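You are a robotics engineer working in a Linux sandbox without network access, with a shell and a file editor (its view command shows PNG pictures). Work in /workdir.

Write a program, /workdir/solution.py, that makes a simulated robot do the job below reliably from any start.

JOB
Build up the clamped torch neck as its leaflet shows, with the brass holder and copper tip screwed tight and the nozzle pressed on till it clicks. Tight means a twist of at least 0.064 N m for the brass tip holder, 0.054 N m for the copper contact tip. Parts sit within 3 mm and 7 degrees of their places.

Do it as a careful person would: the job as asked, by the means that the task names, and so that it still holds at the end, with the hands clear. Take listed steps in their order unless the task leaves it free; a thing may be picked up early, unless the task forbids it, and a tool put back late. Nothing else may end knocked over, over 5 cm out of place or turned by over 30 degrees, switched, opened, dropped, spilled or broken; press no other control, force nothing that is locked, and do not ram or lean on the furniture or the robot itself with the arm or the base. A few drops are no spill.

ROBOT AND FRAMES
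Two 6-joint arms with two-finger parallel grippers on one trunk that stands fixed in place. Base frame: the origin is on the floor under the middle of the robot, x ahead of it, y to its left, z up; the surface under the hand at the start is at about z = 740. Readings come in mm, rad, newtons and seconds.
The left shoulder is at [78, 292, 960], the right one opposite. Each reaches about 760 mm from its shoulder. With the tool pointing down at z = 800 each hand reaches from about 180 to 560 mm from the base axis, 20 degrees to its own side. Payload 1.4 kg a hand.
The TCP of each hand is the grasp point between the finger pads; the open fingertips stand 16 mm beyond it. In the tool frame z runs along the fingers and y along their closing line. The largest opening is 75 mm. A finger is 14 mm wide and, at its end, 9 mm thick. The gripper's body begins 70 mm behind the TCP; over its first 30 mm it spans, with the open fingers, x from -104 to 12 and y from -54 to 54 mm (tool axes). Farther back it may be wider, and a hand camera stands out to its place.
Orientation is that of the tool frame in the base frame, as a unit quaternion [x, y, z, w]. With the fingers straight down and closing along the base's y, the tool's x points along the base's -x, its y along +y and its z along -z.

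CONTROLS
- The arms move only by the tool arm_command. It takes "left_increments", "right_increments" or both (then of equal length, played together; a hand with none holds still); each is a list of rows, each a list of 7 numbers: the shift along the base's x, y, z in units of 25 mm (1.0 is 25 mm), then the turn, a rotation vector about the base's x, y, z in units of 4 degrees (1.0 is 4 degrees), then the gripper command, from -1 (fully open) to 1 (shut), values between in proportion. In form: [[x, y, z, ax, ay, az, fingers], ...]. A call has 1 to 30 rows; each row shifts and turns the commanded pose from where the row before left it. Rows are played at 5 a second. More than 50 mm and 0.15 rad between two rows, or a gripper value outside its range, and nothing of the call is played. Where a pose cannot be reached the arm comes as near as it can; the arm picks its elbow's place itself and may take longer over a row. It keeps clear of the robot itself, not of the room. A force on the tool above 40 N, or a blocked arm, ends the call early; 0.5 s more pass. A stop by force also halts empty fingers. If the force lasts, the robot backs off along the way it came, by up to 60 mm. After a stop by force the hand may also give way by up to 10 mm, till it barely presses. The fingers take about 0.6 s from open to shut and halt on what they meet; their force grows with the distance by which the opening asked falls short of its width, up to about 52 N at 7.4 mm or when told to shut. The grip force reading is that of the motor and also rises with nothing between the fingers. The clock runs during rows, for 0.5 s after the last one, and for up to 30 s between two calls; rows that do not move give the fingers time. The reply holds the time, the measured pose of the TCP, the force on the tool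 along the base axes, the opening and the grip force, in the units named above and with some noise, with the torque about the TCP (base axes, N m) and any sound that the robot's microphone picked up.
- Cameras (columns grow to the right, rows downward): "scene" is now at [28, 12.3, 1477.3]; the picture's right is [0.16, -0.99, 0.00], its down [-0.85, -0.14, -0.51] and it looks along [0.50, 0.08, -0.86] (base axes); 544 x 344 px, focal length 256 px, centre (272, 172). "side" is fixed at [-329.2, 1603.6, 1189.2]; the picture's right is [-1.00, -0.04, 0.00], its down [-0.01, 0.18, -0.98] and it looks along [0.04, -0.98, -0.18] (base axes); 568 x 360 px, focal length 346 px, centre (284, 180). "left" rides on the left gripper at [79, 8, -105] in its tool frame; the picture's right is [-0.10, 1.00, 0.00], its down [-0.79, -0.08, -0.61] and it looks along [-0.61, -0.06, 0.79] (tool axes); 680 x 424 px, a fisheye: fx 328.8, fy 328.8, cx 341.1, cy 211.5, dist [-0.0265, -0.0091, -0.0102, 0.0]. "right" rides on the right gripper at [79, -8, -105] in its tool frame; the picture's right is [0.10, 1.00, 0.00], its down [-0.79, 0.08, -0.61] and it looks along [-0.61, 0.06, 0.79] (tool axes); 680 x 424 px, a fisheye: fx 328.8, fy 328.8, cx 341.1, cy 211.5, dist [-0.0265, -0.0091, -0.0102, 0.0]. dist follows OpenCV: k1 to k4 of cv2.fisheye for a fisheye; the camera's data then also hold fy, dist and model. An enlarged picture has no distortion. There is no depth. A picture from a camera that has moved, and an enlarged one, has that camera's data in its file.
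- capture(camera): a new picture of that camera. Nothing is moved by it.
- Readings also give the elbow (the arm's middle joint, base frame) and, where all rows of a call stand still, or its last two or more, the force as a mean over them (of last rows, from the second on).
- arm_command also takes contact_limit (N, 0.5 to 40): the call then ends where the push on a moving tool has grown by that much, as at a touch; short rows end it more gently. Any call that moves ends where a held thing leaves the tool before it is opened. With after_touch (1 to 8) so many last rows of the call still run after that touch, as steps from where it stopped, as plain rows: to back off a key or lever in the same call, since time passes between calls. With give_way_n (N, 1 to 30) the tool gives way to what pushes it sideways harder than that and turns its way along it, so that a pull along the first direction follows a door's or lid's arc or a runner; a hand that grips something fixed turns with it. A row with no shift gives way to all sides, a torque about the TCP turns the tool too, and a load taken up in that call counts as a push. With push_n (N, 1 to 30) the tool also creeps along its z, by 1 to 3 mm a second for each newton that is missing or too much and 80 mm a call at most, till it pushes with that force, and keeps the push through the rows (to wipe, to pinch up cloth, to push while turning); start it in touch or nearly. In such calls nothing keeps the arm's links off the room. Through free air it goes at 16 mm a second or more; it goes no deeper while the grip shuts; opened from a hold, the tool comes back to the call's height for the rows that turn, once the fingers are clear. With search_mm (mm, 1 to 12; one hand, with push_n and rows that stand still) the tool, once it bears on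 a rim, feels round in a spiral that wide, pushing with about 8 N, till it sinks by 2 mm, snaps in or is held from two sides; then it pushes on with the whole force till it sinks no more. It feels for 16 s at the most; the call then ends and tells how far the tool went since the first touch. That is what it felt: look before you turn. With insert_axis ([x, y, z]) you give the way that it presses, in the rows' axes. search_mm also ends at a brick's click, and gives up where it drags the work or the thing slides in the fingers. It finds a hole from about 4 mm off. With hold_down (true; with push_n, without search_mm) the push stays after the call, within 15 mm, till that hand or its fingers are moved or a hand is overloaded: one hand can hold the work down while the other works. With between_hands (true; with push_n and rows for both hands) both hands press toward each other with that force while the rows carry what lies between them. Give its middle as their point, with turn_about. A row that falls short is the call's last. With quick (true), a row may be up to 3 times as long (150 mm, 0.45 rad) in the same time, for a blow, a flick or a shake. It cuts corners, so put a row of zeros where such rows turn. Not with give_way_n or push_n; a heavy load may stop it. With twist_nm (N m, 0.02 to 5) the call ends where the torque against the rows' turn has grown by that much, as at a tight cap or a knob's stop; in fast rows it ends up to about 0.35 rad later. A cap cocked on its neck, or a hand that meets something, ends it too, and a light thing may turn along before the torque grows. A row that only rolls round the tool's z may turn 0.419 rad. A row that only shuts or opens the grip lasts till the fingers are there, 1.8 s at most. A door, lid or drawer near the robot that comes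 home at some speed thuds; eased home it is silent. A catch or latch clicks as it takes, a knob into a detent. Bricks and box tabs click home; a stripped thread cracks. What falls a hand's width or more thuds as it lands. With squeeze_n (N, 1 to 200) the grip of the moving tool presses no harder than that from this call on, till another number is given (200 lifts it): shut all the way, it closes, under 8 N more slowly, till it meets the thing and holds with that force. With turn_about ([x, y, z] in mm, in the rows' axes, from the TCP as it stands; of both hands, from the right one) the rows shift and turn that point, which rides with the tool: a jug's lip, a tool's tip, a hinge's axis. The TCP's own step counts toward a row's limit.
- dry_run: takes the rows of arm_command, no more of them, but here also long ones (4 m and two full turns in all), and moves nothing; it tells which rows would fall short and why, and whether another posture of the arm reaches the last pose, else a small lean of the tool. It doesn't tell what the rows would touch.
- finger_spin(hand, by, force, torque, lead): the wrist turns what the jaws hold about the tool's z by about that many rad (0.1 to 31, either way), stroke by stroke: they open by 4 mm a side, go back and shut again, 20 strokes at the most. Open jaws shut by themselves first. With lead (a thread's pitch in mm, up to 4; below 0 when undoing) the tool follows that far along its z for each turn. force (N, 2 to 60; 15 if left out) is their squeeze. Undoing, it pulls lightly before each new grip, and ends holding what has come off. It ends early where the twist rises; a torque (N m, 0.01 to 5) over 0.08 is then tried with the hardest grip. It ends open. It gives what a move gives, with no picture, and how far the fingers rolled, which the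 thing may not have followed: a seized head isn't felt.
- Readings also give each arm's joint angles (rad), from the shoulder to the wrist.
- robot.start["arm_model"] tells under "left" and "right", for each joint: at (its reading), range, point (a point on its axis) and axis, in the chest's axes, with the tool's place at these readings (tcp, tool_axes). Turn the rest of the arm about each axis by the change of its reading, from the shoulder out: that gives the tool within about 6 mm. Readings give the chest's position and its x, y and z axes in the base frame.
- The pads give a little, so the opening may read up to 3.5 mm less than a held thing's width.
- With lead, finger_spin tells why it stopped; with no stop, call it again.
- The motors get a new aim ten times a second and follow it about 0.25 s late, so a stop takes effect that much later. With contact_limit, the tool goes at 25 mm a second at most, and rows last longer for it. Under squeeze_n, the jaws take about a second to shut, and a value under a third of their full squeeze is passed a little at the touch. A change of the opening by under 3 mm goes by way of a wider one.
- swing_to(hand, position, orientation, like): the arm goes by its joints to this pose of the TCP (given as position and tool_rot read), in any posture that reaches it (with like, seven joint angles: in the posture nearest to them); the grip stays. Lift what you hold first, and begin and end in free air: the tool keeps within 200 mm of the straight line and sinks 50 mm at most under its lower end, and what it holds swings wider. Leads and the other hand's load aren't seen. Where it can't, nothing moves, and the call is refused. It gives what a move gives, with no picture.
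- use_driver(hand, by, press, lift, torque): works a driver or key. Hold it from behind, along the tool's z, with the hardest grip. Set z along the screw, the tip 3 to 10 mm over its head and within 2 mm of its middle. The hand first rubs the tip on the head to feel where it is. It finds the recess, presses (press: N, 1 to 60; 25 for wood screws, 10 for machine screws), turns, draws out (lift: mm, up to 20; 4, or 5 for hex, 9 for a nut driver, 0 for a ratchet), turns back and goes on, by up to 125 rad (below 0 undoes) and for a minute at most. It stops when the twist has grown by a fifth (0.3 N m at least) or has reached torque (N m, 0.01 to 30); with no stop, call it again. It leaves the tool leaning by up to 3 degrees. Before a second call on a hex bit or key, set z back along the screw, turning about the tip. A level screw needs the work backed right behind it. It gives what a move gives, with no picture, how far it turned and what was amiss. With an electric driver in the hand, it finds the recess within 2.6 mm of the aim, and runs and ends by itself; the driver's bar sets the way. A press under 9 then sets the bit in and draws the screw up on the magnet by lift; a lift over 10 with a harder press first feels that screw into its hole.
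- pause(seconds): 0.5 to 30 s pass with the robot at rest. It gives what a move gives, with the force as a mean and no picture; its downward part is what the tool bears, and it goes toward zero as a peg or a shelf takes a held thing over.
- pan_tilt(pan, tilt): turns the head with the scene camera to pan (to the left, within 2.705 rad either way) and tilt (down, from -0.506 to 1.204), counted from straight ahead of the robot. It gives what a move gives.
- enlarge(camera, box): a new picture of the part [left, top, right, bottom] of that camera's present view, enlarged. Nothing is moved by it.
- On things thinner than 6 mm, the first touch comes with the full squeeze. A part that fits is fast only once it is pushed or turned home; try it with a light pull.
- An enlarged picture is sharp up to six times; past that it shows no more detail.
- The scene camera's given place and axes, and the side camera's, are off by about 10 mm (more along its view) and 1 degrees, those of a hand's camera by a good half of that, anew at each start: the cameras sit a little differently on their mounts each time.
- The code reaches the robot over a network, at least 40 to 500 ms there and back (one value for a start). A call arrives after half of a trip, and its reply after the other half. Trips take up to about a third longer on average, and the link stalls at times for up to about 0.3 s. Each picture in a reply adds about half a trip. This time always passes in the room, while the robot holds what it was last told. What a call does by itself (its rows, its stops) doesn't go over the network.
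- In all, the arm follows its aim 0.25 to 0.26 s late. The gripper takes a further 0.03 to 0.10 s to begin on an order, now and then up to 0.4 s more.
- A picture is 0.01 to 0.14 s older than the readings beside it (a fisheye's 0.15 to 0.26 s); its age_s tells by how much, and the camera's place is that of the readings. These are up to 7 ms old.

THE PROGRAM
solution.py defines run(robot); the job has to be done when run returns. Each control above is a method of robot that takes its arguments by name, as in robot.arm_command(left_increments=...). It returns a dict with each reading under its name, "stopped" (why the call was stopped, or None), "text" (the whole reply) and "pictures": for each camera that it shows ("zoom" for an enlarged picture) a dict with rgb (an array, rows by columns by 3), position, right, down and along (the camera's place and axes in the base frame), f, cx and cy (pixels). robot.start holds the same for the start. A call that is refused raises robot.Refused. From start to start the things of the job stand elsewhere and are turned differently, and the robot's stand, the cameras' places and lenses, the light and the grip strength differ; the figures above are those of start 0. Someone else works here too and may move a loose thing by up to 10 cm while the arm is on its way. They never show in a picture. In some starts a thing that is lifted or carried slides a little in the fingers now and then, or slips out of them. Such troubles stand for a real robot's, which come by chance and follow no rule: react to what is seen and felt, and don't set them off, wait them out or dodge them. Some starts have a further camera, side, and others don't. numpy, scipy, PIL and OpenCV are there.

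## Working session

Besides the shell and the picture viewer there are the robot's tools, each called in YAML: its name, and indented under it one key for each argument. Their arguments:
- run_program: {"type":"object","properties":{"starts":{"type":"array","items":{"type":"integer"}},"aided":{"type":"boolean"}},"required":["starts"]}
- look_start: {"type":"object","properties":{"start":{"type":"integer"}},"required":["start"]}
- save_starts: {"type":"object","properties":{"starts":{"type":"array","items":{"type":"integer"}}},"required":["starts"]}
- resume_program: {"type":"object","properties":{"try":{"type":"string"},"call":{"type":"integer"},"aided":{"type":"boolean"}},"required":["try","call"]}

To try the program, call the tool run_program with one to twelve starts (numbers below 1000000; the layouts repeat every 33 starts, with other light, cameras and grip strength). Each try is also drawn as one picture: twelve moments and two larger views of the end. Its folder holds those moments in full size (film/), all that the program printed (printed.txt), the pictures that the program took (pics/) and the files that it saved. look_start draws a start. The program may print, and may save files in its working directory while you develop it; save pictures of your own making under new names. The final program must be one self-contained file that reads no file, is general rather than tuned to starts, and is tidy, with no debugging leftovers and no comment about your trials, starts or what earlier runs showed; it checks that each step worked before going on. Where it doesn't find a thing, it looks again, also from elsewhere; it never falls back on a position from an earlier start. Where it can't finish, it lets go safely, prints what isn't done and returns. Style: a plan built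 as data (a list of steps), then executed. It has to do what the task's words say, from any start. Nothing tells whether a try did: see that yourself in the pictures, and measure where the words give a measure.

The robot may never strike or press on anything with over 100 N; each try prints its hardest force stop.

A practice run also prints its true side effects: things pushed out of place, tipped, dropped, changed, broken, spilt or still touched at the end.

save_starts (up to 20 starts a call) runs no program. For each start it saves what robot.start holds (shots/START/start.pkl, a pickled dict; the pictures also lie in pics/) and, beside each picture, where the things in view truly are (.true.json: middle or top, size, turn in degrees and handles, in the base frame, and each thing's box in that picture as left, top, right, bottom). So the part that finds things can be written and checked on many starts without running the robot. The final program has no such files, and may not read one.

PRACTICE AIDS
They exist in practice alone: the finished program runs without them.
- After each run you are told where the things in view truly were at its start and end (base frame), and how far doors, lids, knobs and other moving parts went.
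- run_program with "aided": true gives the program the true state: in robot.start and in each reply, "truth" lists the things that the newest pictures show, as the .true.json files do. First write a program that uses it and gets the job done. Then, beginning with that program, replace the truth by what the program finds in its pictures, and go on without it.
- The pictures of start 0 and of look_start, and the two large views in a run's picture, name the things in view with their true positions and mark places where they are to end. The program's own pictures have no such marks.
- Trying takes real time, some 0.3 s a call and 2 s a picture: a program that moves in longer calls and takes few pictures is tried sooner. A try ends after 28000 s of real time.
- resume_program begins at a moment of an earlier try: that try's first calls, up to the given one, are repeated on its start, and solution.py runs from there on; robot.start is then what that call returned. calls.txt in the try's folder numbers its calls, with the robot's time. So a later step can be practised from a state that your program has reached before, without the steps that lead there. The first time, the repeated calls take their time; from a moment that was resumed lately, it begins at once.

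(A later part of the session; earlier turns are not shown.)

```bash
cd /workdir && cat src/k_work.py src/l_job.py
```

```text
# ---------------------------------------------------------------- handling the parts

# Where a part is aimed at each try to put it on, in mm forwards and to the left
AIMS = ((0, 0), (-1.5, 0), (0, 1.2), (0, -1.2), (1.5, 0), (-3, 0), (-1, 2.2), (-1, -2.2), (3, 0), (0, 0))
SEATED = 1.3    # how far over its seat a part that is home may seem to be


def pick_up(arms, arm, part, grasp, place):
    """Looks at a part from close by, grips it and lifts it; gives where to set it down on the way, if need be."""
    arm.shift = np.zeros(3)
    try:
        for _ in range(3):
            arm.opening = grasp.opening
            arm.travel(grasp.hover)
            sight_loose(arm, part, 16)
            fetch = plan_fetch(arms, part, [arm], grasp.hand)
            if fetch is None:
                raise Trouble(f"the {arm.side} hand finds no grip on the {part.name}")
            former, (_, grasp, place) = grasp, fetch
            if angle_between(former.hand, grasp.hand) < 20 * DEG:
                break
        else:
            raise Trouble(f"it is not clear how the {part.name} lies")
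    finally:
        part.tried.append(grasp.hand)
    part.pose, arm.opening = grasp.foot, grasp.opening
    arm.line(grasp.hover, 8, trim=0.5)
    arm.line(backed(grasp.hand, CLOSE_LOOK), 6, trim=0.5)
    sight_loose(arm, part, 5)
    arm.line(backed(grasp.hand, 5), 3, trim=0.5)
    arm.settle(grasp.hand, 2)
    if abs(part.pose[2, 2]) < 0.1 and carry(grasp.hand, FINGERTIP)[:, 2].min() > part.pose[2, 3] - 6:
        arm.touch_down(grasp.hand, 9, 0.0)
    hand = raised(grasp.hand, arm.pose[2, 3] - grasp.hand[2, 3])
    arm.shut(FULL_SQUEEZE)
    arm.load, arm.hold, part.pose, part.lifted = part, inverse(hand) @ part.pose, None, True
    arm.line(raised(grasp.hand, 35), 6, trim=0.5)
    measure_hold(arm)
    return place


def push_clear(arm, part, start, shift):
    """Pushes a part along the bench with the shut fingertips; it has to be looked for after that."""
    arm.shift, arm.opening = np.zeros(3), 24.0
    arm.travel(backed(start, 36))
    sight_loose(arm, part, 16)
    arm.open(PUSHING_GAP)
    arm.line(backed(start, 5), 3, trim=0.5)
    arm.settle(start, 2)
    part.pose = None
    arm.line(frame(shift) @ arm.aim, 2)
    arm.withdraw(backed(frame(-6 * unit(shift)) @ arm.aim, 45))


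def set_down(arm, place):
    """Lowers the held part at a place till the table takes it, and leaves it there."""
    part, arm.shift = arm.load, np.zeros(3)
    arm.travel(raised(place.hand, 35))
    if not arm.holds(part):
        raise Trouble(f"the {part.name} is no longer between the fingers")
    see_hold(arm)
    R = (place.hand @ arm.hold)[:3, :3]
    place.foot = frame(place.foot[:3, 3], swing(R[:, 2], place.foot[:3, 2]) @ R)
    place.hand = place.foot @ inverse(arm.hold)
    arm.settle(raised(place.hand, 12), 4)
    arm.touch_down(place.hand, 14, 0.5)
    arm.open(arm.gap + 5)
    arm.link.call("pause", seconds=2)   # a part that rolls comes to rest between the fingers
    arm.open(place.opening)
    part.pose = frame(place.foot[:3, 3], part.level(place.foot[:3, :3]))
    arm.withdraw(backed(arm.aim, 10 + np.linalg.norm(difference(place.hover, place.hand)[:3])))


def check_hold(arm):
    """Makes sure that the held part can be put on as it lies in the fingers; gives the frame to do it in."""
    reach, base = stance(arm, arm.load, arm.hold)
    if reach < 0 or purchase(arm.load, inverse(arm.hold)) < 2:
        raise Trouble(f"the {arm.load.name} lies badly in the fingers")
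    return base


def take_bearings(arm):
    sight_neck(arm)
    measure_hold(arm)
    check_hold(arm)


def put_on(arm):
    """Feels the held part on to the neck, lowers it till it rests and lets go."""
    part, bench, arm.shift = arm.load, arm.bench, np.zeros(3)
    base = check_hold(arm)

    def at(forward, height, tilt=0.0, left=0.0):
        return poised(arm.hold, base @ frame([forward, left, part.mouth + height], rotation([0, -tilt * DEG, 0])))

    def foot():
        return (inverse(base) @ arm.pose @ arm.hold)[:3, 3] - part.mouth * UP

    arm.travel(at(0, bench.summit + 20 - part.mouth))
    for height in (bench.summit + 8 - part.mouth, 9):
        take_bearings(arm)
        arm.line(at(0, height), 4, trim=0.5)
    rest = part.loose - part.mouth
    for ahead, left in AIMS:
        way = np.add(part.way, [ahead, 0, 0])
        arm.line(at(*way[0] + [0, 4, 0], left), 3, trim=0.5)
        take_bearings(arm)
        arm.line(at(*way[0], left), 1.2, trim=np.array([0.5, 0.5, 0.9, 0.5, 0.5, 0.5]))
        arm.follow([at(*key, left) for a, b in zip(way, way[1:])
                    for key in np.linspace(a, b, int(max(abs(b - a) / [1.2, 1.2, 2.5])) + 2)[1:]])
        if foot()[2] < way[-1, 1] / 2 + 0.5 and np.hypot(*foot()[:2]) < 5:
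            arm.follow([at(0, height) for height in np.linspace(way[-1, 1], rest, int(abs(rest - way[-1, 1]) / 2) + 2)])
            measure_hold(arm)
            if foot()[2] < min(rest + 5, rest / 2):
                break
        forward, left, _ = foot()
        arm.line(at(forward, 8, 0, left), 2)
    else:
        raise Trouble(f"the {part.name} does not go on")
    part.pose = spun(heading((arm.pose @ arm.hold)[:3, 0]), bench.top + part.loose * UP)
    part.mounted = True
    arm.open(2 * part.radius + 14)
    arm.withdraw(backed(arm.aim, 45))
    sight_mounted(arm, part)


class Wrench:
    """A hand at a part on the neck; it turns about the neck's axis, and angles count from the middle of its sweep."""
    STROKE, PITCH = 60 * DEG, 1.0

    def __init__(self, arm, part, higher, leans, sweep):
        self.arm, self.part, self.sweep, self.low = arm, part, sweep, part.low + higher
        self.height, self.angle, self.opening = part.pose[2, 3] - arm.bench.top[2], 0.0, 2 * part.radius + 12
        arm.opening, arm.shift = self.opening, np.zeros(3)
        body, found = hand_spheres(30, arm.chain.sign)[FINGER_SPHERES:], []
        for (rank, self.lean), turn in product(enumerate(leans), np.arange(-20, 21, 10) * DEG):
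            self.centre = arm.outward(arm.bench.top) + turn
            hands = [self.hand(angle) for angle in (-sweep, 0, sweep)]
            room = min(arm.bench.clearance(placed(body, hand)) for hand in hands)
            merit = min(arm.reach(*hands), 0.13, (room - 6) / 50) - rank / 100 - abs(turn) / 100
            found.append((merit, self.lean, self.centre))
        _, self.lean, self.centre = max(found)

    def hand(self, angle, down=0.0):
        foot = frame(self.arm.bench.top + (self.height - down) * UP)
        return foot @ grip(self.centre + angle, self.lean * DEG, self.low)

    def come_near(self):
        goal = self.hand(self.angle)
        if angle_between(self.arm.aim, goal) > 5 * DEG or np.linalg.norm(difference(self.arm.aim, goal)[:3]) > 55:
            self.arm.travel(backed(goal, 45))

    def sight(self):
        """Measures the part, and leaves the open fingers round it; gives how far it is over its seat."""
        self.come_near()
        self.height = sight_mounted(self.arm, self.part)
        self.come_near()
        self.arm.line(self.hand(self.angle), 6, trim=0.5)
        return self.height - self.part.seat

    def turn(self, angle, down=0.0, trim=0.0):
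        angles = np.linspace(self.angle, angle, int(abs(angle - self.angle) / (7.6 * DEG)) + 2)[1:]
        self.angle = angle
        self.arm.follow([self.hand(step, down) for step in angles], trim)

    def shut(self, squeeze):
        self.arm.shut(squeeze)
        if not self.arm.holds(self.part):
            raise Trouble(f"the fingers have missed the {self.part.name}")

    def stroke(self, start, squeeze, length=STROKE, pieces=1, give=np.inf):
        """Grips, turns clockwise and opens; gives the twists felt, and whether the jaws were forced apart by give."""
        self.turn(start, trim=0.5)
        if squeeze:
            self.shut(squeeze)
        narrowest, twists = self.arm.gap, []
        for angle in np.linspace(start, max(start - length, -self.sweep), pieces + 1)[1:]:
            self.turn(angle, down=1.5)
            lever = (self.arm.pose[:3, 3] - self.arm.bench.top) / 1000
            twists.append(self.arm.read("wrist_torque")[2] + np.cross(lever, self.arm.read("force"))[2])
            narrowest = min(narrowest, self.arm.gap)
            if forced := self.arm.gap > narrowest + give:
                break
        if squeeze:
            self.arm.open(self.opening)
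            self.height = max(self.part.seat, self.height - self.PITCH * (start - self.angle) / (2 * np.pi))
        return twists, forced

    def leave(self):
        self.arm.withdraw(backed(self.arm.aim, 45))


def screw_by_flats(arm, part):
    """Screws a hexagon on till it forces the jaws apart and no longer follows them, which takes over 0.1 N m.

    Both its ends look alike, but only one takes the stud: the other slips right down over it and turns freely."""
    wrench, before, free_strokes = Wrench(arm, part, 0, (45, 50, 55, 60), 40 * DEG), None, 0
    for _ in range(10):
        left, yaw = wrench.sight(), heading(part.pose[:3, 0])
        if before is not None and abs(wrapped(yaw - before, 60 * DEG)) < 5 * DEG and left < SEATED:
            return wrench.leave()
        if left < SEATED and free_strokes >= 16:
            part.pose, part.mounted, part.end_known = part.end_for_end(part.pose), False, True
            raise Trouble(f"the {part.name} is upside down")
        start = wrapped(yaw + 20 * DEG - wrench.centre, 60 * DEG) + 10 * DEG
        for count in range(12 if left > 3 else 8):
            near_seat = wrench.height < part.seat + SEATED
            _, forced = wrench.stroke(start, 20, pieces=4 if near_seat else 1, give=0.5)
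            if forced and near_seat:
                break
            start = wrench.angle + wrench.STROKE
        before = yaw if forced and count == 0 else None
        free_strokes = free_strokes + count + 1 if left < SEATED and not forced else 0
    raise Trouble(f"the {part.name} does not come tight")


def screw_by_friction(arm, part, tight):
    """Screws a round part down to its seat, till the hardest grip slips on it well over the twist called tight."""
    wrench = Wrench(arm, part, 3, (45, 50, 55, 60), 30 * DEG)
    left = max(wrench.sight(), part.loose - part.seat + 0.5)
    for _ in range(6):
        for _ in range(int(6 * max(left, 0) / wrench.PITCH) + 2):
            wrench.stroke(30 * DEG, FULL_SQUEEZE)
        if wrench.sight() < SEATED:
            gripping, idle = ([wrench.stroke(18 * DEG, squeeze, 36 * DEG, 3)[0] for _ in range(4)]
                              for squeeze in (FULL_SQUEEZE, 0))
            twist = np.mean(gripping, 0).max() - np.mean(idle)
            print(f"The {part.name} resists a twist of {twist:.3f} N m.")
            if twist > 1.4 * tight:
                return wrench.leave()
        left = wrench.height - part.seat
    raise Trouble(f"the {part.name} does not come tight")


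def press_home(arm, part):
    """Pushes a part straight down, harder and harder, till it clicks."""
    wrench = Wrench(arm, part, 8, (35, 40, 45, 50, 55, 60), 0.0)
    for _ in range(4):
        left = wrench.sight()
        if left < (2 if "snap" in arm.link.heard else 0.6):
            return wrench.leave()
        wrench.shut(FULL_SQUEEZE)
        start, sunk = arm.pose[2, 3], 0.0
        for force in np.arange(2, 31, 1.5):
            arm.push(wrench.hand(0, sunk), -force * UP)
            sunk = start - arm.pose[2, 3]
            if "snap" in arm.link.heard or sunk > left + 6:
                break
        arm.line(wrench.hand(0, sunk), 4)
        arm.open(wrench.opening)
        part.pose = raised(part.pose, -min(sunk, left))
    raise Trouble(f"the {part.name} does not click home")


# ---------------------------------------------------------------- the job

HOOK_ON = ((-3.5, 4, 15), (-3.5, -1.5, 15), (-0.5, -3, 15), (1.5, -4, 14), (1, -6.5, 6), (0.3, -9, 1))
SLIDE_IN = ((-3, 3, 0), (-3, -1.5, 0), (-1.5, -3.5, 0), (1, -4, 0), (0, -6, 0))
HOOK_OVER = ((-2.5, 4, 10), (-2.5, -1.2, 10), (-0.5, -2.5, 10), (1.5, -3.5, 9), (1, -6.5, 4), (0.3, -9, 1))


def torch_parts():
    """The parts, those that are easiest to tell in a picture first."""
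    return [
        Part("insulator ring", RING, 29, 12, (0, 12), 1.2, (0.83, 0.14), True, 0, -28, -28, HOOK_ON),
        Part("copper contact tip", TIP, 10, 34, (8, 27), 11, (0.56, 0.46), False, 26, 21, 18, SLIDE_IN),
        Part("brass tip holder", HOLDER, 12, 26, (0, 26), 9, (0.17, 0.65), True, 7.85, 3, 0, SLIDE_IN),
        Part("nozzle", NOZZLE, 27, 76, (0, 54), 16, None, False, 24, -5, -16, HOOK_OVER),
        Part("gas diffuser", DIFFUSER, 20, 24, (0, 24), 4, (0.03, 0.06), True, 26, 0, 0, HOOK_ON)]


class Job:
    """The robot at the bench."""
    LIKELY, SURE = 0.55, 0.72   # merits of a find
    NEAR, WIDE = (range(-260, 0, 80), range(-300, 200, 80)), (range(-260, 80, 80), range(-620, 280, 80))

    def __init__(self, robot):
        self.link, self.bench = Link(robot), Bench(torch_parts())
        self.head, self.arms = Head(self.link), [Arm(self.link, side, self.bench) for side in ("left", "right")]

    def rise(self):
        for arm in self.arms:
            arm.rise()

    def survey(self):
        """Finds the neck, and then the parts."""
        bench, head = self.bench, self.head
        for point in (None, [500, 0, TABLE], [400, 450, TABLE], [400, -450, TABLE]):
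            for guess in clamp_guesses(head.glance(point)):
                head.glance(carry(guess, [-90, -50, -NECK_HEIGHT]))
                fit = fit_clamp(head.study(carry(guess, list(product((-70, 70), (-200, 60), (-150, 30))))), guess)
                if fit.score > 0.7:
                    head.error = levelling(head.wide, fit.pose)
                    bench.neck = head.error @ fit.pose
                    self.arms.sort(key=lambda arm: np.linalg.norm(bench.top - arm.chain.shoulder))
                    return self.look_over(self.NEAR)
        raise Trouble("the clamped neck is not in sight")

    def look_over(self, area):
        """Finds the peg board and the loose parts in an area, with the head; gives the merit of each find."""
        bench, places, merits = self.bench, self.bench.spots(*area), {}
        self.head.glance()
        view = self.head.study(np.vstack([places + corner for corner in product((-50, 50), (-50, 50), (0, 60))]))
        board = find_board(view, bench.neck)
        bench.board = bench.board if board is None else board
        finder = Finder(view, bench, 80, 0.7)
        for part in bench.parts:
            if not part.mounted:
                merits[part], pose = finder.find(part, places)
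                if merits[part] > (self.LIKELY if part.pose is None else self.SURE):
                    part.pose = pose
        return merits

    def search(self, part):
        """Looks for a lost part with the head, then on the neck, then from above with the hands' cameras."""
        self.rest()
        best = self.look_over(self.WIDE)[part], part.pose
        if best[0] > self.SURE:
            return
        part.pose = None
        if part.lifted and seek_on_neck(self.take(self.arms[0]), part):
            return
        spots = list(self.bench.spots((-20, -180), (-40, 140, -220, -400)))
        for spot in ([] if best[1] is None else [np.r_[part.middle(best[1])[:2], TABLE]]) + spots:
            if best[0] <= self.SURE:
                best = max(best, self.look_down(part, spot), key=lambda find: find[0])
        if best[0] <= self.LIKELY:
            raise Trouble(f"the {part.name} is nowhere to be seen")
        part.pose = best[1]

    def look_down(self, part, spot):
        """The best (merit, pose) of a part round a spot on the table, as the nearer hand's camera sees it."""
        arm = self.take(min(self.arms, key=lambda arm: np.linalg.norm(spot - arm.chain.shoulder)))
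        arm.shift, arm.opening, turn = np.zeros(3), 10.0, arm.random.uniform(-30, 30)
        beyond = carry(spun(arm.outward(spot) + turn * DEG, spot), [80, 0, 0])
        if not any(face(arm, beyond, turn, lean, 190) for lean in (-10, 10, 30)):
            return 0.0, None
        places = spot + list(product(range(-100, 101, 40), range(-100, 101, 40), (0,)))
        return Finder(arm.look(places, 20), self.bench, 40, 5.0).find(part, places)

    def rest(self, but=None):
        for arm in self.arms:
            if arm is not but:
                arm.rest()

    def take(self, arm):
        """Makes an arm ready for work, with the other one out of its way."""
        self.rest(but=arm)
        if not arm.calibrated:
            calibrate(arm)
        return arm

    def mount(self, part):
        """Fetches a part, pushing it clear or changing the grip on the table if need be, and puts it on the neck."""
        for _ in range(4):
            if part.pose is None:
                self.search(part)
            if part.mounted:
                return
            fetch = plan_fetch(self.arms, part, self.arms)
            if fetch is None:
                arm, start, shift = plan_push(self.arms, part)
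                push_clear(self.take(arm), part, start, shift)
                continue
            arm, grasp, place = fetch
            place = pick_up(self.arms, self.take(arm), part, grasp, place)
            if place is None:
                return put_on(arm)
            set_down(arm, place)
        raise Trouble(f"no good grip has been found on the {part.name}")

    def recover(self):
        """After trouble, gets the hands empty and clear."""
        for arm in self.arms:
            if arm.load is not None and arm.holds(arm.load):
                arm.withdraw(raised(arm.aim, 40))
                place = resting_place(arm, arm.load, arm.hold)
                if place is None:
                    raise Trouble(f"there is no place to put the {arm.load.name} down")
                set_down(arm, place)
            elif abs(arm.q - RAISED)[1:].max() > 0.1:
                arm.open(max(arm.opening, arm.gap + 12))
                arm.withdraw(backed(arm.aim, 40))

    def let_go(self):
        if self.bench.neck is not None:
            self.recover()
            self.rest()

    def do(self, name, fasten=None, *arguments):
        part = next(part for part in self.bench.parts if part.name == name)
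        if not part.mounted:
            self.mount(part)
        if fasten:
            fasten(self.take(self.arms[0]), part, *arguments)

    def attempt(self, action, *arguments):
        """Carries out a step, beginning anew after trouble; gives whether it was done."""
        for count in range(10):
            try:
                if count and self.bench.neck is not None:
                    self.recover()
                action(self, *arguments)
                return True
            except (Trouble, ArithmeticError, LookupError, ValueError, cv2.error) as trouble:
                print(f"Trouble: {trouble}.")
        return False


PLAN = [
    ("raise the arms out of the head's view", Job.rise),
    ("find the neck and the parts", Job.survey),
    ("slide the insulator ring over the neck", Job.do, "insulator ring"),
    ("set the brass tip holder on the stud", Job.do, "brass tip holder"),
    ("screw the brass tip holder tight", Job.do, "brass tip holder", screw_by_flats),
    ("slide the gas diffuser over the holder", Job.do, "gas diffuser"),
    ("set the copper contact tip in the holder", Job.do, "copper contact tip"),
    ("screw the copper contact tip tight", Job.do, "copper contact tip", screw_by_friction, 0.054),
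    ("slide the nozzle over the tip", Job.do, "nozzle"),
    ("press the nozzle on till it clicks", Job.do, "nozzle", press_home),
    ("take the hands away", Job.rest)]


def run(robot):
    job = Job(robot)
    for index, (words, *step) in enumerate(PLAN):
        if not job.attempt(*step):
            job.attempt(Job.let_go)
            print("Not done:", "; ".join(step[0] for step in PLAN[index:]))
            return
        print("Done:", words)
```

```bash
cd /workdir && cat src/j_grasp.py; cat pm.py; ls runs/057_start209/pics | grep png | awk -F_ '$1+0>=515 && $1+0<=660' | tr '\n' ' '
```

```text
# ---------------------------------------------------------------- choosing how to grip and where to set down

FINGERTIP = np.array([[7, 0, 16], [-5, 0, 16]])
SPARE_REACH = 0.06
CLOSE_LOOK = 14.0   # how far short of its grip the hand takes a last look
PUSHING_GAP = 2.0
WORKING_LEANS = (45, 38, 30, 20, 52, 60, 68, 76)
BITES = (12, 8, 5.5, 4.2)
OTHER_LEANS = (10, 0, -15, -30, -45, -60, 90, 105, 120, 135)


@dataclass
class Grasp:
    """A hand's pose on a part that rests on the bench."""
    cost: float
    foot: np.ndarray
    hand: np.ndarray
    hover: np.ndarray
    opening: float


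def grip(spin, lean, low, bite=12.0):
    """The fingers in a part's frame: low is their tips' height over its foot, bite their reach past its axis."""
    R = leaning(0, lean)
    tips = FINGERTIP @ R.T
    return spun(spin) @ frame([bite - tips[:, 0].max(), 0, low - tips[:, 2].min()], R)


def within_pads(x, z):
    """How far a point of the tool frame is inside the pads' outline."""
    return np.min([7 - x, 16 - z, 0.7 * (21 + x - z), z + 12], 0)


def purchase(part, hand):
    """How many mm of a part's length lie well between the pads."""
    x, _, z = carry(inverse(hand), np.arange(*part.band)[:, None] * UP).T
    return np.clip(within_pads(x, z) / 2.5, 0, 1).sum()


def poised(hold, foot):
    """The hand pose that has its part's foot in this frame, the fingers leaning towards the frame's x."""
    hand = inverse(hold)
    return foot @ spun(np.pi / 2 - heading(hand[:3, 1])) @ hand


def stance(arm, part, hold):
    """The reach that an arm has to spare in putting a held part on, and the best frame for it on the neck's top."""
    bench, body, found = arm.bench, hand_spheres(30, arm.chain.sign)[FINGER_SPHERES:], []
    steepest = rotation([0, -max(key[2] for key in part.way) * DEG, 0])
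    feet = [frame((bench.summit + 20) * UP), frame(part.mouth * UP, steepest), frame(part.loose * UP)]
    for turn in (0, 15, -15, 30, -30, 45, -45):
        base = spun(arm.outward(bench.top) + turn * DEG, bench.top)
        hands = [poised(hold, base @ foot) for foot in feet]
        room = min(bench.clearance(placed(body, hand)) for hand in hands)
        found.append((min(arm.reach(*hands), 0.25, (room - 6) / 50) - abs(turn) / 1500, base))
    return max(found, key=lambda item: item[0])


def over_table(hand, spheres=hand_spheres(10, 0)):
    """Whether a hand points downwards and is wholly above the table."""
    return hand[2, 2] < -0.2 and (spheres[:, :3] @ hand[2, :3] - spheres[:, 3]).min() + hand[2, 3] > TABLE


def weigh(arm, part, foot, hand, cost=0.0, graze=0.0):
    """The grasp with this hand pose on a resting part; None if the hand cannot see it, come in or lift it."""
    def room(gap, poses, ignore=()):
        spheres = hand_spheres(gap, arm.chain.sign)
        spheres[:, 3] += 0.05 * np.maximum(np.hypot(spheres[:, 0], spheres[:, 2] - 14) - 5, 0)
        return arm.bench.clearance(np.vstack([placed(spheres, pose) for pose in poses]), ignore) + graze

    if not over_table(hand) or arm.reach(hand) < SPARE_REACH:
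        return None
    least, most = part.span(inverse(hand) @ foot)
    if room(least, [raised(hand, lift) for lift in (0, 15, 35)], [part.shape]) < 0:
        return None
    hover = backed(hand, 30)
    while to_cylinder(carry(inverse(foot) @ hover, FINGERTIP), part.radius, 0, part.length).min() < 16:
        hover = backed(hover, 6)
    reach, found = arm.reach(hand, hover, raised(hand, 35)), []
    for opening in most + np.array([14, 10, 7]):
        spare = room(opening, [raised(hand, 4), backed(hand, 10), backed(hand, 20), hover])
        if reach > SPARE_REACH and min(spare, room(opening, [hand])) >= 0:
            found.append(Grasp(cost + 20 * max(0, 0.3 - reach) + 3 * max(0, 4 - spare), foot, hand, hover, opening))
    if not found:
        return None
    grasp = min(found, key=lambda grasp: grasp.cost)
    hidden = max(arm.bench.hidden(part, foot, (pose @ arm.mount)[:3, 3]) for pose in (hover, backed(hand, CLOSE_LOOK)))
    crowding = max(arm.crowding(pose) for pose in (hand, hover, raised(hand, 35)))
    grasp.cost += 10 * hidden + crowding / 3
    return grasp if hidden < 0.6 and crowding < CROWDED else None


def side_grips(part, leans, bites=BITES, step=15):
    """Hand poses in a part's frame that span its width, with their costs; each lean is given with its own cost."""
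    grips = []
    for lean, higher, bite in product(leans, (0, 1.2, 3, 7, 14, 28), bites):
        hand = grip(0, lean * DEG, part.low + higher, bite)
        length = purchase(part, hand)
        cost = leans[lean] + higher / 3 + (12 - bite) / 4 + max(0, 8 - length)
        for spin in np.arange(0, 360, step) * DEG if length > 3 else ():
            off_flats = abs(wrapped(spin - 30 * DEG, 60 * DEG)) * (part.shape is HOLDER)
            grips.append((cost + 5 * off_flats, spun(spin) @ hand))
    return grips


def end_grips(part):
    """Hand poses in a part's frame that span its length, with their costs."""
    grips = []
    for x, z in product(np.arange(-8, 8, 1.8), (8, 11, 13.2, 14.6, 16, 17.5)):
        if within_pads(x, z) > max(-2, 4.5 - part.radius) and part.length < WIDE_OPEN - 14:
            for spin, way in product(range(0, 360, 15), (1, -1)):
                R = rotation(spin * DEG * UP) @ rotation([way * np.pi / 2, 0, 0])
                grips.append((6 - within_pads(x, z), frame(part.length / 2 * UP - R @ [x, 0, z], R)))
    return grips


def spare_grips(part):
    """Sets of grips that serve to take a part elsewhere, the firmest first, and how far they may graze things."""
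    leans = WORKING_LEANS + OTHER_LEANS
    yield [side_grips(part, {lean: 0}, bites) for lean in leans for bites in (BITES, BITES[-1:])], 0
    yield [end_grips(part)], 0
    for bite, graze in ((4.2, 0), (3, 0), (3, 1.5), (2, 2.5)):
        yield [side_grips(part, {lean: 0}, [bite], 5) for lean in leans], graze


def best_grasp(arm, part, pose, grips, near=None, either_end=True, graze=0.0):
    """The cheapest grasp with any of these grips; the hand should be turned like near."""
    feet, options, best = [pose] + (part.reversible and either_end) * [part.end_for_end(pose)], [], None
    for (cost, hand), foot in product(grips, feet):
        hand = foot @ hand
        if over_table(hand) and part.tries(hand) < 2:
            cost += 0 if near is None else 4 * angle_between(hand, near)
            cost += sum(5 * np.exp(-(angle_between(hand, other) / 0.4) ** 2) for other in part.tried)
            options.append((cost, pose if part.end_known else foot, hand))
    for cost, foot, hand in sorted(options, key=lambda option: option[0]):
        if best is not None and cost >= best.cost:
            break
        grasp = weigh(arm, part, foot, hand, cost, graze)
        if grasp is not None and (best is None or grasp.cost < best.cost):
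            best = grasp
    return best


def working_leans(arm, part):
    """The leans of a grip with which an arm can put a part on the neck, and their costs."""
    spare = {lean: stance(arm, part, inverse(grip(0, lean * DEG, part.low)))[0] for lean in WORKING_LEANS}
    return {lean: abs(lean - 45) / 5 + 30 * max(0, 0.2 - reach) for lean, reach in spare.items() if reach > SPARE_REACH}


def free_spots(bench, part):
    """Open places on the table, well apart from one another; the roomiest and safest first."""
    spots, found = bench.spots(range(-220, -55, 10), range(-230, 190, 10)), []
    room, inland = bench.distances(spots + 10 * UP, [part.shape]), bench.inland(spots)
    merit = np.minimum(room, 45) + np.minimum(inland, 110) / 5 - np.linalg.norm(spots - bench.top, axis=1) / 50
    merit -= remoteness(spots) / 4
    for k in np.argsort(-merit):
        if room[k] > part.radius + 18 and all(np.linalg.norm(spots[k] - spot) > 60 for spot in found):
            found.append(spots[k])
    return found


def resting_place(arm, part, hold, good=lambda foot: True):
    """The grasp with which a held part can be left at a good place on the table; standing, if that can be done."""
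    def roomy(grasp):
        spheres = placed(hand_spheres(grasp.opening, arm.chain.sign), grasp.hand)
        return (arm.bench.distances(spheres[:, :3], [part.shape]) - spheres[:, 3]).min() > 9

    spots = free_spots(arm.bench, part)
    attitudes = [np.eye(3)] + [lying(angle * DEG) for angle in range(0, 360, 45)] + part.reversible * [FINGERS_DOWN]
    for R, spot in product(attitudes, spots):
        foot = part.about(spot + part.depth(R) * UP, R)
        if arm.bench.clearance(placed(part.spheres(), raised(foot, 8)), [part.shape]) > 6:
            feet = [foot @ spun(spin * DEG) for spin in range(0, 360, 15)]
            found = [grasp for turn in feet if (grasp := weigh(arm, part, turn, turn @ inverse(hold))) and roomy(grasp)]
            if found and good(foot):
                return min(found, key=lambda grasp: grasp.cost)
    return None


def plan_fetch(arms, part, choice, near=None):
    """Which arm of a choice takes a part, with which grasp, and where it changes its grip if it has to; or None."""
    working = {arm: side_grips(part, working_leans(arm, part)) for arm in arms}

    def direct(arm, pose, near=None):
        return best_grasp(arm, part, pose, working[arm], near, either_end=not part.end_known)

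    def cost(option):
        arm, grasp = option
        return grasp.cost + 5 * (not arm.calibrated) + 2 * arms.index(arm)

    options = [(arm, grasp) for arm in choice if (grasp := direct(arm, part.pose, near))]
    if options:
        return *min(options, key=cost), None
    for sets, graze in spare_grips(part):
        options = [(arm, grasp) for arm, grips in product(choice, sets)
                   if (grasp := best_grasp(arm, part, part.pose, grips, near, graze=graze))]
        for arm, grasp in sorted(options, key=cost):
            place = resting_place(arm, part, inverse(grasp.hand) @ grasp.foot,
                                  lambda foot: any(direct(other, foot) for other in arms))
            if place is not None:
                return arm, grasp, place
    return None


def free_ways(bench, part):
    """Level shifts that take a resting part past everything to where it has more room, the best first."""
    body, found = placed(part.spheres(), part.pose), []

    def room(shift):
        return (bench.distances(body[:, :3] + shift, [part.shape]) - body[:, 3]).min()

    for way, length in product(circle(1, 0, 0.25)[2], (30, 60, 90)):
        end, least = part.middle(part.pose) + way * length, min(room(way * step) for step in range(5, length + 1, 5))
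        if least > min(room(0), 0) - 1 and bench.inland(end) > 45:
            rolling = np.linalg.norm(np.cross(way, part.pose[:3, 2])) * (abs(part.pose[2, 2]) < 0.1)
            handy = min(-carry(inverse(bench.neck), end)[0], 100) + min(bench.inland(end), 100) - 2 * remoteness(end)
            found.append((min(room(way * length), 15) - length / 15 - 6 * rolling + handy / 5, way * length))
    return [shift for _, shift in sorted(found, key=lambda item: -item[0])]


def can_push(arm, part, start, shift):
    """Whether the shut fingers can see a part, come in to a pose beside it and move on by a shift."""
    bench, spheres = arm.bench, hand_spheres(PUSHING_GAP, arm.chain.sign)
    coming = [backed(start, back) for back in (0, 12, 24, 36)]
    pushing = [frame(shift * share) @ start for share in np.linspace(0.2, 1, 5)]
    return (all(bench.clearance(placed(spheres, pose)) > 0.5 for pose in coming)
            and all(bench.clearance(placed(spheres, pose), [part.shape]) > 0.5 for pose in pushing)
            and arm.reach(*coming, *pushing) > SPARE_REACH and max(map(arm.crowding, coming + pushing)) < CROWDED
            and bench.hidden(part, part.pose, (coming[-1] @ arm.mount)[:3, 3]) < 0.6)


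def plan_push(arms, part):
    """For a part that cannot be gripped: an arm, where its shut fingers start, and the shift that pushes it clear."""
    middle, R, hands = part.middle(part.pose), part.pose[:3, :3], []
    for arm, lean, turn, roll in product(arms, (45, 35, 55, 15), (0, 25, -25, 50, -50), (0, 45, -45, 90, -90)):
        attitude = leaning(arm.outward(middle) + turn * DEG, lean * DEG) @ rotation(roll * DEG * UP)
        hands.append((arm, frame(-min(FINGERTIP @ attitude.T, key=lambda tip: tip[2]), attitude)))
    for shift in free_ways(arms[0].bench, part):
        behind = middle - unit(shift) * (part.depth(swing(shift, UP) @ R) + 9) + (4 - part.depth(R)) * UP
        for arm, hand in hands:
            if can_push(arm, part, frame(behind) @ hand, shift):
                return arm, frame(behind) @ hand, shift
    part.lose()
    part.tried.clear()
    raise Trouble(f"the {part.name} can be neither gripped nor pushed clear")
"""pm.py RUN from to [cols]: the hand pictures of a run's calls, small."""
from dbg import *
import sys
run=sys.argv[1];lo,hi=int(sys.argv[2]),int(sys.argv[3])
calls=[l.split() for l in open(f'runs/{run}/calls.txt') if l[0].isdigit()]
fs=[f for f in sorted(glob.glob(f'runs/{run}/pics/*.png'),key=lambda f:int(os.path.basename(f).split('_')[0])) if not os.path.basename(f).startswith('000')]
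pc=[c for c in calls if c[-1] in('capture','enlarge')];ims=[]
for c,f in zip(pc,fs):
    if lo<=int(c[0])<=hi:
        p=json.load(open(f[:-4]+'.json'))
        if p['position'][2]>1400: continue
        im=Image.open(f).convert('RGB').rotate(180);im.thumbnail((226,226));im=np.array(im)
        cv2.putText(im,'%s %s'%(c[0],np.round(p['position']).astype(int)),(2,12),0,.4,(255,255,0));ims.append(im)
print(len(ims));sheet(ims[:48],8)
517_zoom.png 518_zoom.png 566_zoom.png 570_zoom.png 577_zoom.png 582_zoom.png 588_scene.png 589_zoom.png 590_zoom.png 591_zoom.png 592_zoom.png 593_zoom.png 594_zoom.png 595_zoom.png 596_zoom.png 597_zoom.png 598_zoom.png 599_zoom.png 600_zoom.png 601_zoom.png 602_zoom.png 603_zoom.png 604_zoom.png 608_zoom.png 610_zoom.png 611_zoom.png 615_zoom.png 616_zoom.png 617_zoom.png 621_zoom.png 628_zoom.png 634_zoom.png 641_zoom.png 649_zoom.png 653_zoom.png 660_zoom.png 
```

```bash
cd /workdir && python pm.py 057_start209 515 680; sed -n 556,680p runs/057_start209/calls.txt | awk '{printf "%s:%s:%s ",$1,$2,substr($4,1,3)}'
```

```text
29
556:799.6:arm 557:800.7:pau 558:800.9:enl 559:801.4:enl 560:802.6:enl 561:804.0:dry 562:808.4:arm 563:809.5:pau 564:809.6:enl 565:810.1:enl 566:811.2:enl 567:812.6:dry 568:816.7:arm 569:817.8:pau 570:817.9:enl 571:839.4:dry 572:844.5:arm 573:844.6:dry 574:849.6:arm 575:850.8:pau 576:850.9:enl 577:869.4:dry 578:874.4:arm 579:874.6:dry 580:879.8:arm 581:880.9:pau 582:881.0:enl 583:903.5:dry 584:910.1:arm 585:916.7:arm 586:918.3:arm 587:919.5:pau 588:919.6:enl 589:938.1:dry 590:944.8:arm 591:947.2:arm 592:947.4:dry 593:953.6:arm 594:954.7:pau 595:954.8:enl 596:974.0:dry 597:977.6:arm 598:978.7:pau 599:978.9:enl 600:1000.2:dry 601:1005.1:arm 602:1005.2:dry 603:1011.6:arm 604:1012.8:pau 605:1012.9:enl 606:1031.8:dry 607:1037.3:arm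 608:1038.4:pau 609:1038.5:enl 610:1054.0:arm 611:1054.1:dry 612:1056.1:arm 613:1056.3:dry 614:1062.9:arm 615:1064.1:arm 616:1064.2:cap 617:1064.5:enl 618:1064.7:enl 619:1064.8:enl 620:1065.0:enl 621:1065.2:enl 622:1065.4:enl 623:1065.6:enl 624:1065.8:enl 625:1066.0:enl 626:1066.2:enl 627:1066.4:enl 628:1066.5:enl 629:1066.8:enl 630:1066.9:enl 631:1067.1:enl 632:1067.3:enl 633:1097.5:dry 634:1103.1:arm 635:1104.2:pau 636:1104.3:enl 637:1105.1:enl 638:1106.5:enl 639:1107.9:dry 640:1112.1:arm 641:1113.2:pau 642:1113.4:enl 643:1113.9:enl 644:1115.0:enl 645:1116.3:dry 646:1120.7:arm 647:1121.8:pau 648:1121.9:enl 649:1146.1:dry 650:1151.3:arm 651:1151.5:dry 652:1156.9:arm 653:1158.0:pau 654:1158.1:enl 655:1177.2:dry 656:1182.6:arm 657:1182.8:dry 658:1189.0:arm 659:1190.2:pau 660:1190.3:enl 661:1211.8:dry 662:1212.2:dry 663:1212.6:dry 664:1212.9:dry 665:1213.2:dry 666:1213.5:dry 667:1219.9:arm 668:1220.1:dry 669:1226.3:arm 670:1227.4:pau 671:1227.5:enl 672:1246.9:dry 673:1250.7:arm 674:1251.8:pau 675:1252.0:enl 676:1272.3:dry 677:1276.9:arm 678:1277.1:dry 679:1283.3:arm 680:1284.4:pau 
```

View /workdir/v/a.png

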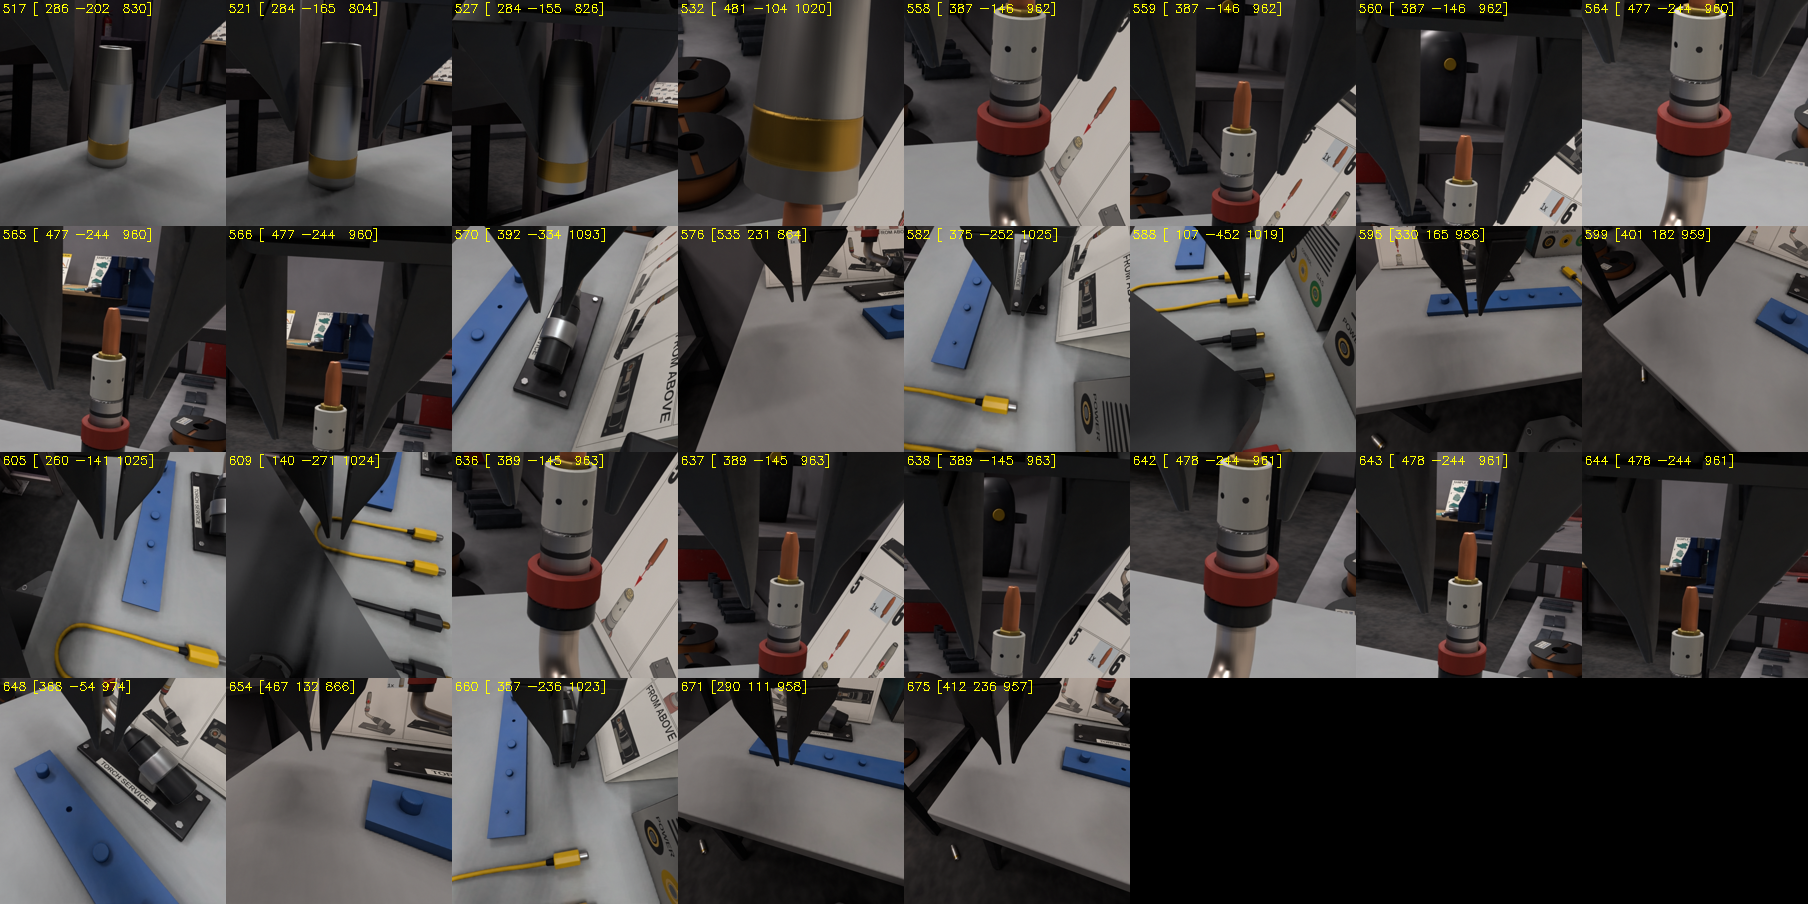

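```bash
cd /workdir && sed -n 150,300p src/f_arm.py; sed -n 60,162p src/g_calibrate.py
```

```text
            self.line(goal, step, trim=0.5)
            miss = difference(self.pose, goal)[:3]
            if miss[2] > max(0.5, 0.75 * before) and self.read("force")[2] > free + 5:
                return self.line(raised(goal, miss[2]), step)
            if np.linalg.norm(miss) < tolerance:
                return
            before = miss[2]

    def touch_down(self, pose, depth, press):
        """Lowers the hand, to at most depth below a pose, till something bears it, and stays press mm below there."""
        for height in np.arange(self.aim[2, 3] - pose[2, 3] - 1.5, -depth, -1.5):
            self.line(raised(pose, height), 1.5)
            if self.pose[2, 3] - self.aim[2, 3] > 3:
                break
        self.line(raised(pose, self.pose[2, 3] - pose[2, 3] - press), 1.5)

    def withdraw(self, goal):
        """Backs away to a pose; if the arm cannot get there, it lifts the hand in any way that it can."""
        ways = [self.aims(self.straight(pose, 6)) for pose in (goal, raised(self.aim, 40)) if self.reach(pose) > 0]
        ways += [[self.chain.frames(self.q - lift * np.eye(6)[joint])[6] for lift in np.linspace(0.01, 0.1, 9)]
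                 for joint in (1, 2)]
        for aims in ways:
            if "fall short" not in self.rehearse(aims):
                return self.play(aims, trim=0.5)

    def push(self, pose, force):
        """Aims the soft joints past a pose by just so much that the hand, held there, pushes with this force."""
        q = self.solve(pose)[0]
        self.play([self.chain.frames(q + self.chain.give(q, force))[6]] * 2)

    def open(self, opening):
        self.opening, self.load = min(opening, WIDE_OPEN), None
        self.play([self.asked] * 2)

    def shut(self, squeeze):
        self.opening = 0.0
        self.play([self.asked] * 3, squeeze_n=squeeze)

    def holds(self, part):
        least, most = part.span(self.hold if self.load is part else frame())
        return least - 4.5 < self.gap < most + 1.5

    def joint_path(self, corners):
        path = []
        for a, b in zip([self.q] + corners, corners):
            way = b - a
            turn = abs(way[[0, 4, 5]]).sum() + abs(way[1:4].sum())
            count = int(max(abs(way).max() / 0.09, abs(way[:3]).sum() / 0.065, turn / 0.135)) + 1
            path += [a + way * k / count for k in range(1, count + 1)]
        return path

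    def risk(self, path, margin):
        """How much closer than its ends allow, or than the margin, a path brings forearm, hand and load to things."""
        carried = hand_spheres(max(self.gap, self.opening), self.chain.sign)
        if self.load is not None:
            carried = np.vstack([carried, placed(self.load.spheres(), self.hold)])
        room, depth = [], []
        for q in [self.q] + path:
            body = np.vstack(self.spheres(q, carried))
            room.append(self.bench.clearance(body))
            depth.append(self.bench.intrusion(body))
        rank = np.arange(len(room))
        wanted = np.minimum(margin, np.minimum(room[0] + 2 * rank, room[-1] + 2 * rank[::-1]))
        return max((wanted - room).max(), max(depth) - max(depth[0], depth[-1]))

    def ways(self, end):
        """Ways to six joint angles, as lists of corners, the plainest first."""
        ends, ways = (self.q, end), [[end]]
        detours = [[q - lift * np.array([0, 1, 0, -0.6, 0, 0]) for q in ends] for lift in (0.12, 0.25, 0.45)]
        detours += [[self.chain.joints(raised(backed(self.chain.frames(q)[6], back), up)) for q in ends]
                    for back, up in ((0, 50), (50, 0), (0, 110), (50, 80), (0, 180))]
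        detours += [[q + inwards * np.eye(6)[0] for q in ends] for inwards in (0.25, 0.5)]
        for first, last in detours:
            ways += [[first, end], [last, end], [first, last, end]]
        scatter = [0, -0.2, 0, 0, 0, 0], [0, 0.2, 0.2, 0.25, 0.15, 0.2]
        ways += [[q + self.random.normal(*scatter) for q in ends] + [end] for _ in range(30)]
        furthest_back = min(-0.35, self.q[1], end[1])
        return [way for way in ways if all(headroom(q) >= 0 and q[1] >= furthest_back for q in way)]

    def travel(self, goal, margin=24.0):
        """Goes to a pose, or to six joint angles, by a way that is clear of everything known and of the robot."""
        end = self.solve(goal)[0] if np.ndim(goal) == 2 else goal
        for share in (1.0, 0.55):
            for path in map(self.joint_path, self.ways(end)):
                if self.risk(path, margin * share) < 1.0:
                    aims = [self.chain.frames(q)[6] for q in path]
                    verdict = self.rehearse(aims)
                    if "fall short" not in verdict:
                        self.play(aims, trim=0.5)
                        return
                    if "no clear posture" in verdict:
                        raise NoWay(f"the {self.side} arm would meet the robot's body")
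        raise NoWay(f"there is no clear way for the {self.side} arm")

    def rise(self):
        """From where it starts, lifts the arm out of the head's view; it never swings outwards past straight ahead."""
        q = self.q
        corners = [np.r_[q[0], min(q[1], 0.1), 1.55, RAISED[3:5], q[5]], np.r_[q[0], RAISED[1:5], q[5]],
                   np.r_[min(q[0], 0), RAISED[1:]]]
        self.play([self.chain.frames(q)[6] for q in self.joint_path(corners)])

    def rest(self):
        if abs(self.q - RAISED)[1:].max() > 0.1:
            self.travel(RAISED)

    # -- looking

    def look(self, points, margin, neck=True):
        """An enlarged picture round these points, with the fingers and the known things as blockers."""
        if not self.steady:
            self.link.call("pause", seconds=0.5)
        self.steady, camera = True, self.camera
        local = carry(inverse(camera), points)
        aside = np.linalg.norm(local[:, :2], axis=1, keepdims=True)
        angle = np.minimum(np.arctan2(aside, local[:, 2:]), 1.3)
        bent = angle * (1 + sum(k * angle ** (2 * n + 2) for n, k in enumerate(self.lens["dist"])))
        pixels = [self.lens["cx"], self.lens["cy"]] + self.lens["f"] * bent * local[:, :2] / aside
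        size = np.array(self.lens["rgb"].shape[1::-1])
        pad = margin * self.lens["f"] / np.linalg.norm(local.mean(0))
        side = np.minimum(np.maximum(np.ptp(pixels, axis=0) + 2 * pad, size / 6), size)
        corner = np.clip((pixels.min(0) + pixels.max(0) - side) / 2, 0, size - side)
        box = [int(n) for n in (*corner, *(corner + side))]
        picture = self.link.call("enlarge", camera=self.side, box=box)["pictures"]["zoom"]
        held = [] if self.load is None else [(self.load.shape, self.pose @ self.hold)]
        return View(picture, camera, self.bench.scenery(neck) + [(Fingers(self.gap), self.pose)] + held)

    def find_fingers(self):
        """Measures where the fingertips are from the camera; gives whether they were seen."""
        view = self.look(carry(self.pose, [[0, s * (self.gap / 2 + 8), z] for s in (1, -1) for z in (16, -25)]), 14)
        view.blockers = []
        fit = locate(view, Fingers(self.gap), self.pose, spread(6, 0.3), 14)
        if fit.score > 0.6:
            self.fingers = self.fingers @ inverse(self.pose) @ fit.pose
        return fit.score > 0.6

    def learn(self, view, fit):
        """Takes in a sighting of the neck and solves for the link errors anew."""
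        noise = np.linalg.inv(fit.information + np.linalg.inv(spread(50, 30))) + spread(0.45, 0.18)
        on_tool = self.mount @ inverse(view.pose) @ fit.pose
        self.sightings.append((self.q - [SHOULDER_PLAY * self.slack, 0, 0, 0, 0, 0], on_tool, np.linalg.inv(noise)))
        chain, stiffness = self.chain, np.diag(self.chain.doubt.ravel() ** -2.0)
        for attempt in range(4):
            normal, pull = stiffness.copy(), -stiffness @ chain.errors.ravel()
            for q, seen_on_tool, weight in self.sightings:
                seen = chain.frames(q, chain.errors)[6] @ seen_on_tool
                miss, slopes = difference(self.bench.neck, seen), chain.slopes(q, seen[:3, 3])
                weight = weight / (1 + (miss @ weight @ miss / 15 if attempt > 1 else 0))
                normal, pull = normal + slopes.T @ weight @ slopes, pull + slopes.T @ weight @ miss
            chain.errors = chain.errors + np.linalg.solve(normal, pull).reshape(7, 6)
        self.uncertainty = np.linalg.inv(normal)
        self.shift = self.shift + self.bench.top - (self.correction @ self.motor_pose @ on_tool)[:3, 3]
        if face(arm, top + 45 * UP, *look):
            sight_neck(arm)
            fingers_seen = fingers_seen or arm.find_fingers()
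    if not fingers_seen:
        raise Trouble(f"the {arm.side} hand's camera does not find its own fingers")
    arm.calibrated = True


def see_part(arm, part, pose, radius, tilt=1.2):
    """Fits a part that is within radius of a pose; if it looks odd, it may also be well tilted from there."""
    view = arm.look(part.ends(pose), radius + part.radius + 3)
    yaw = tilt if abs(pose[2, 2]) > 0.97 and part.shape is not HOLDER else 10
    fit = locate(view, part.shape, pose, spread(0.5 * radius, [tilt, tilt, yaw]), radius, part.spins())
    if fit.score < 0.75:
        tilts = [rotation(10 * DEG * axis) @ R for axis in circle(1, 0, 1)[2][::4] for R in part.spins()]
        other = locate(view, part.shape, pose, spread(radius, 10), radius + 4, tilts + part.spins())
        fit = other if other.score > fit.score + 0.1 else fit
    return fit


def see_tumbled(arm, part, radius):
    """Fits a part that may rest in any attitude."""
    middle, reach = part.middle(part.pose), radius + part.length / 2
    view = arm.look(middle[None], reach + part.radius + 3)
    fits = [locate(view, part.shape, frame(middle), spread(radius, doubt), reach, part.attitudes(tilt))
            for tilt, doubt in ((0, [1.2, 1.2, 10]), (90, [3, 3, 10]), (40, 12))]
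    return max(fits, key=lambda found: found.score)


def see_hold(arm):
    """Measures how the held part lies between the fingers; gives whether it was seen."""
    fit = see_part(arm, arm.load, arm.pose @ arm.hold, 3, 2.5)
    for slid in np.arange(0, arm.load.length / 2 + 5, 20):
        if fit.score < 0.7:
            other = see_part(arm, arm.load, raised(arm.pose @ arm.hold, -slid), 12, 8)
            fit = other if other.score > fit.score + 0.1 or fit.score < SEEN else fit
    if fit.score >= SEEN:
        arm.hold = inverse(arm.pose) @ fit.pose
    return fit.score >= SEEN


def measure_hold(arm):
    if not arm.holds(arm.load):
        raise Trouble(f"the {arm.load.name} is not between the fingers")
    if not see_hold(arm):
        raise Trouble(f"the {arm.load.name} cannot be made out between the fingers")


def sight_loose(arm, part, radius):
    """Looks at a loose part and lines the hand's frame up with it."""
    leaning_over = 0.1 < abs(part.pose[2, 2]) < 0.97
    fit = see_part(arm, part, part.pose, radius, 5 if leaning_over else 1.2)
    if fit.score < 0.7 and not part.end_known:
        fit = max(fit, see_tumbled(arm, part, radius), key=lambda found: found.score - 0.12 * (found is not fit))
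    if fit.score < SEEN + 0.1 * (abs(fit.pose[:3, 2] @ part.pose[:3, 2]) < 0.85):
        part.lose()
        raise Trouble(f"the {part.name} is not where it was")
    seen = part.end_for_end(fit.pose) if part.reversible and fit.pose[:3, 2] @ part.pose[:3, 2] < -0.5 else fit.pose
    middle, R = part.middle(part.pose), part.level(seen[:3, :3])
    if middle[2] < TABLE + 70:
        middle[2] = arm.bench.floor(middle, R) + part.depth(R)
    arm.shift = arm.shift + middle - part.middle(seen)
    part.pose = part.about(middle, R)


def seek_on_neck(arm, part):
    """Looks whether a lost part has stayed on the neck, in its place or caught on top."""
    for turn in (0, 35):
        if face(arm, arm.bench.top + (part.mouth + 5) * UP, turn, 40, 90):
            sight_neck(arm)
            fits = [see_part(arm, part, frame(arm.bench.top + height * UP), 9) for height in (part.loose, part.mouth)]
            fit = max(fits, key=lambda found: found.score)
            if fit.score > 0.7:
                part.pose, part.mounted = fit.pose, in_place(part, fit.pose, arm.bench.top)
                return True
    return False


def in_place(part, pose, top):
    offset = pose[:3, 3] - top
    return np.hypot(*offset[:2]) < 3 and offset[2] < part.loose + 4 and tilt_of(pose) < 10 * DEG


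def centred(part, pose, eye, top):
    """The pose upright on the neck's axis that lies on the same line of sight."""
    sight = part.middle(pose) - eye
    height = eye[2] + sight[2] * ((top - eye)[:2] @ sight[:2]) / (sight[:2] @ sight[:2])
    return spun(heading(pose[:3, 0]), [*top[:2], height - part.length / 2])


def sight_mounted(arm, part):
    """Looks at a part on the neck, from other sides too if need be; gives the height of its foot over the neck."""
    for turn in (None, 0, 35, -35):
        if turn is not None:
            arm.withdraw(backed(arm.aim, 25))
            face(arm, part.middle(part.pose), turn, 40, 70)
        if sight_neck(arm):
            fit = see_part(arm, part, part.pose, 4)
            if fit.score > SEEN and in_place(part, fit.pose, arm.bench.top):
                part.pose = centred(part, fit.pose, arm.camera[:3, 3], arm.bench.top)
                return part.pose[2, 3] - arm.bench.top[2]
    part.pose, part.mounted = None, False
    raise Trouble(f"the {part.name} is not on the neck")
```

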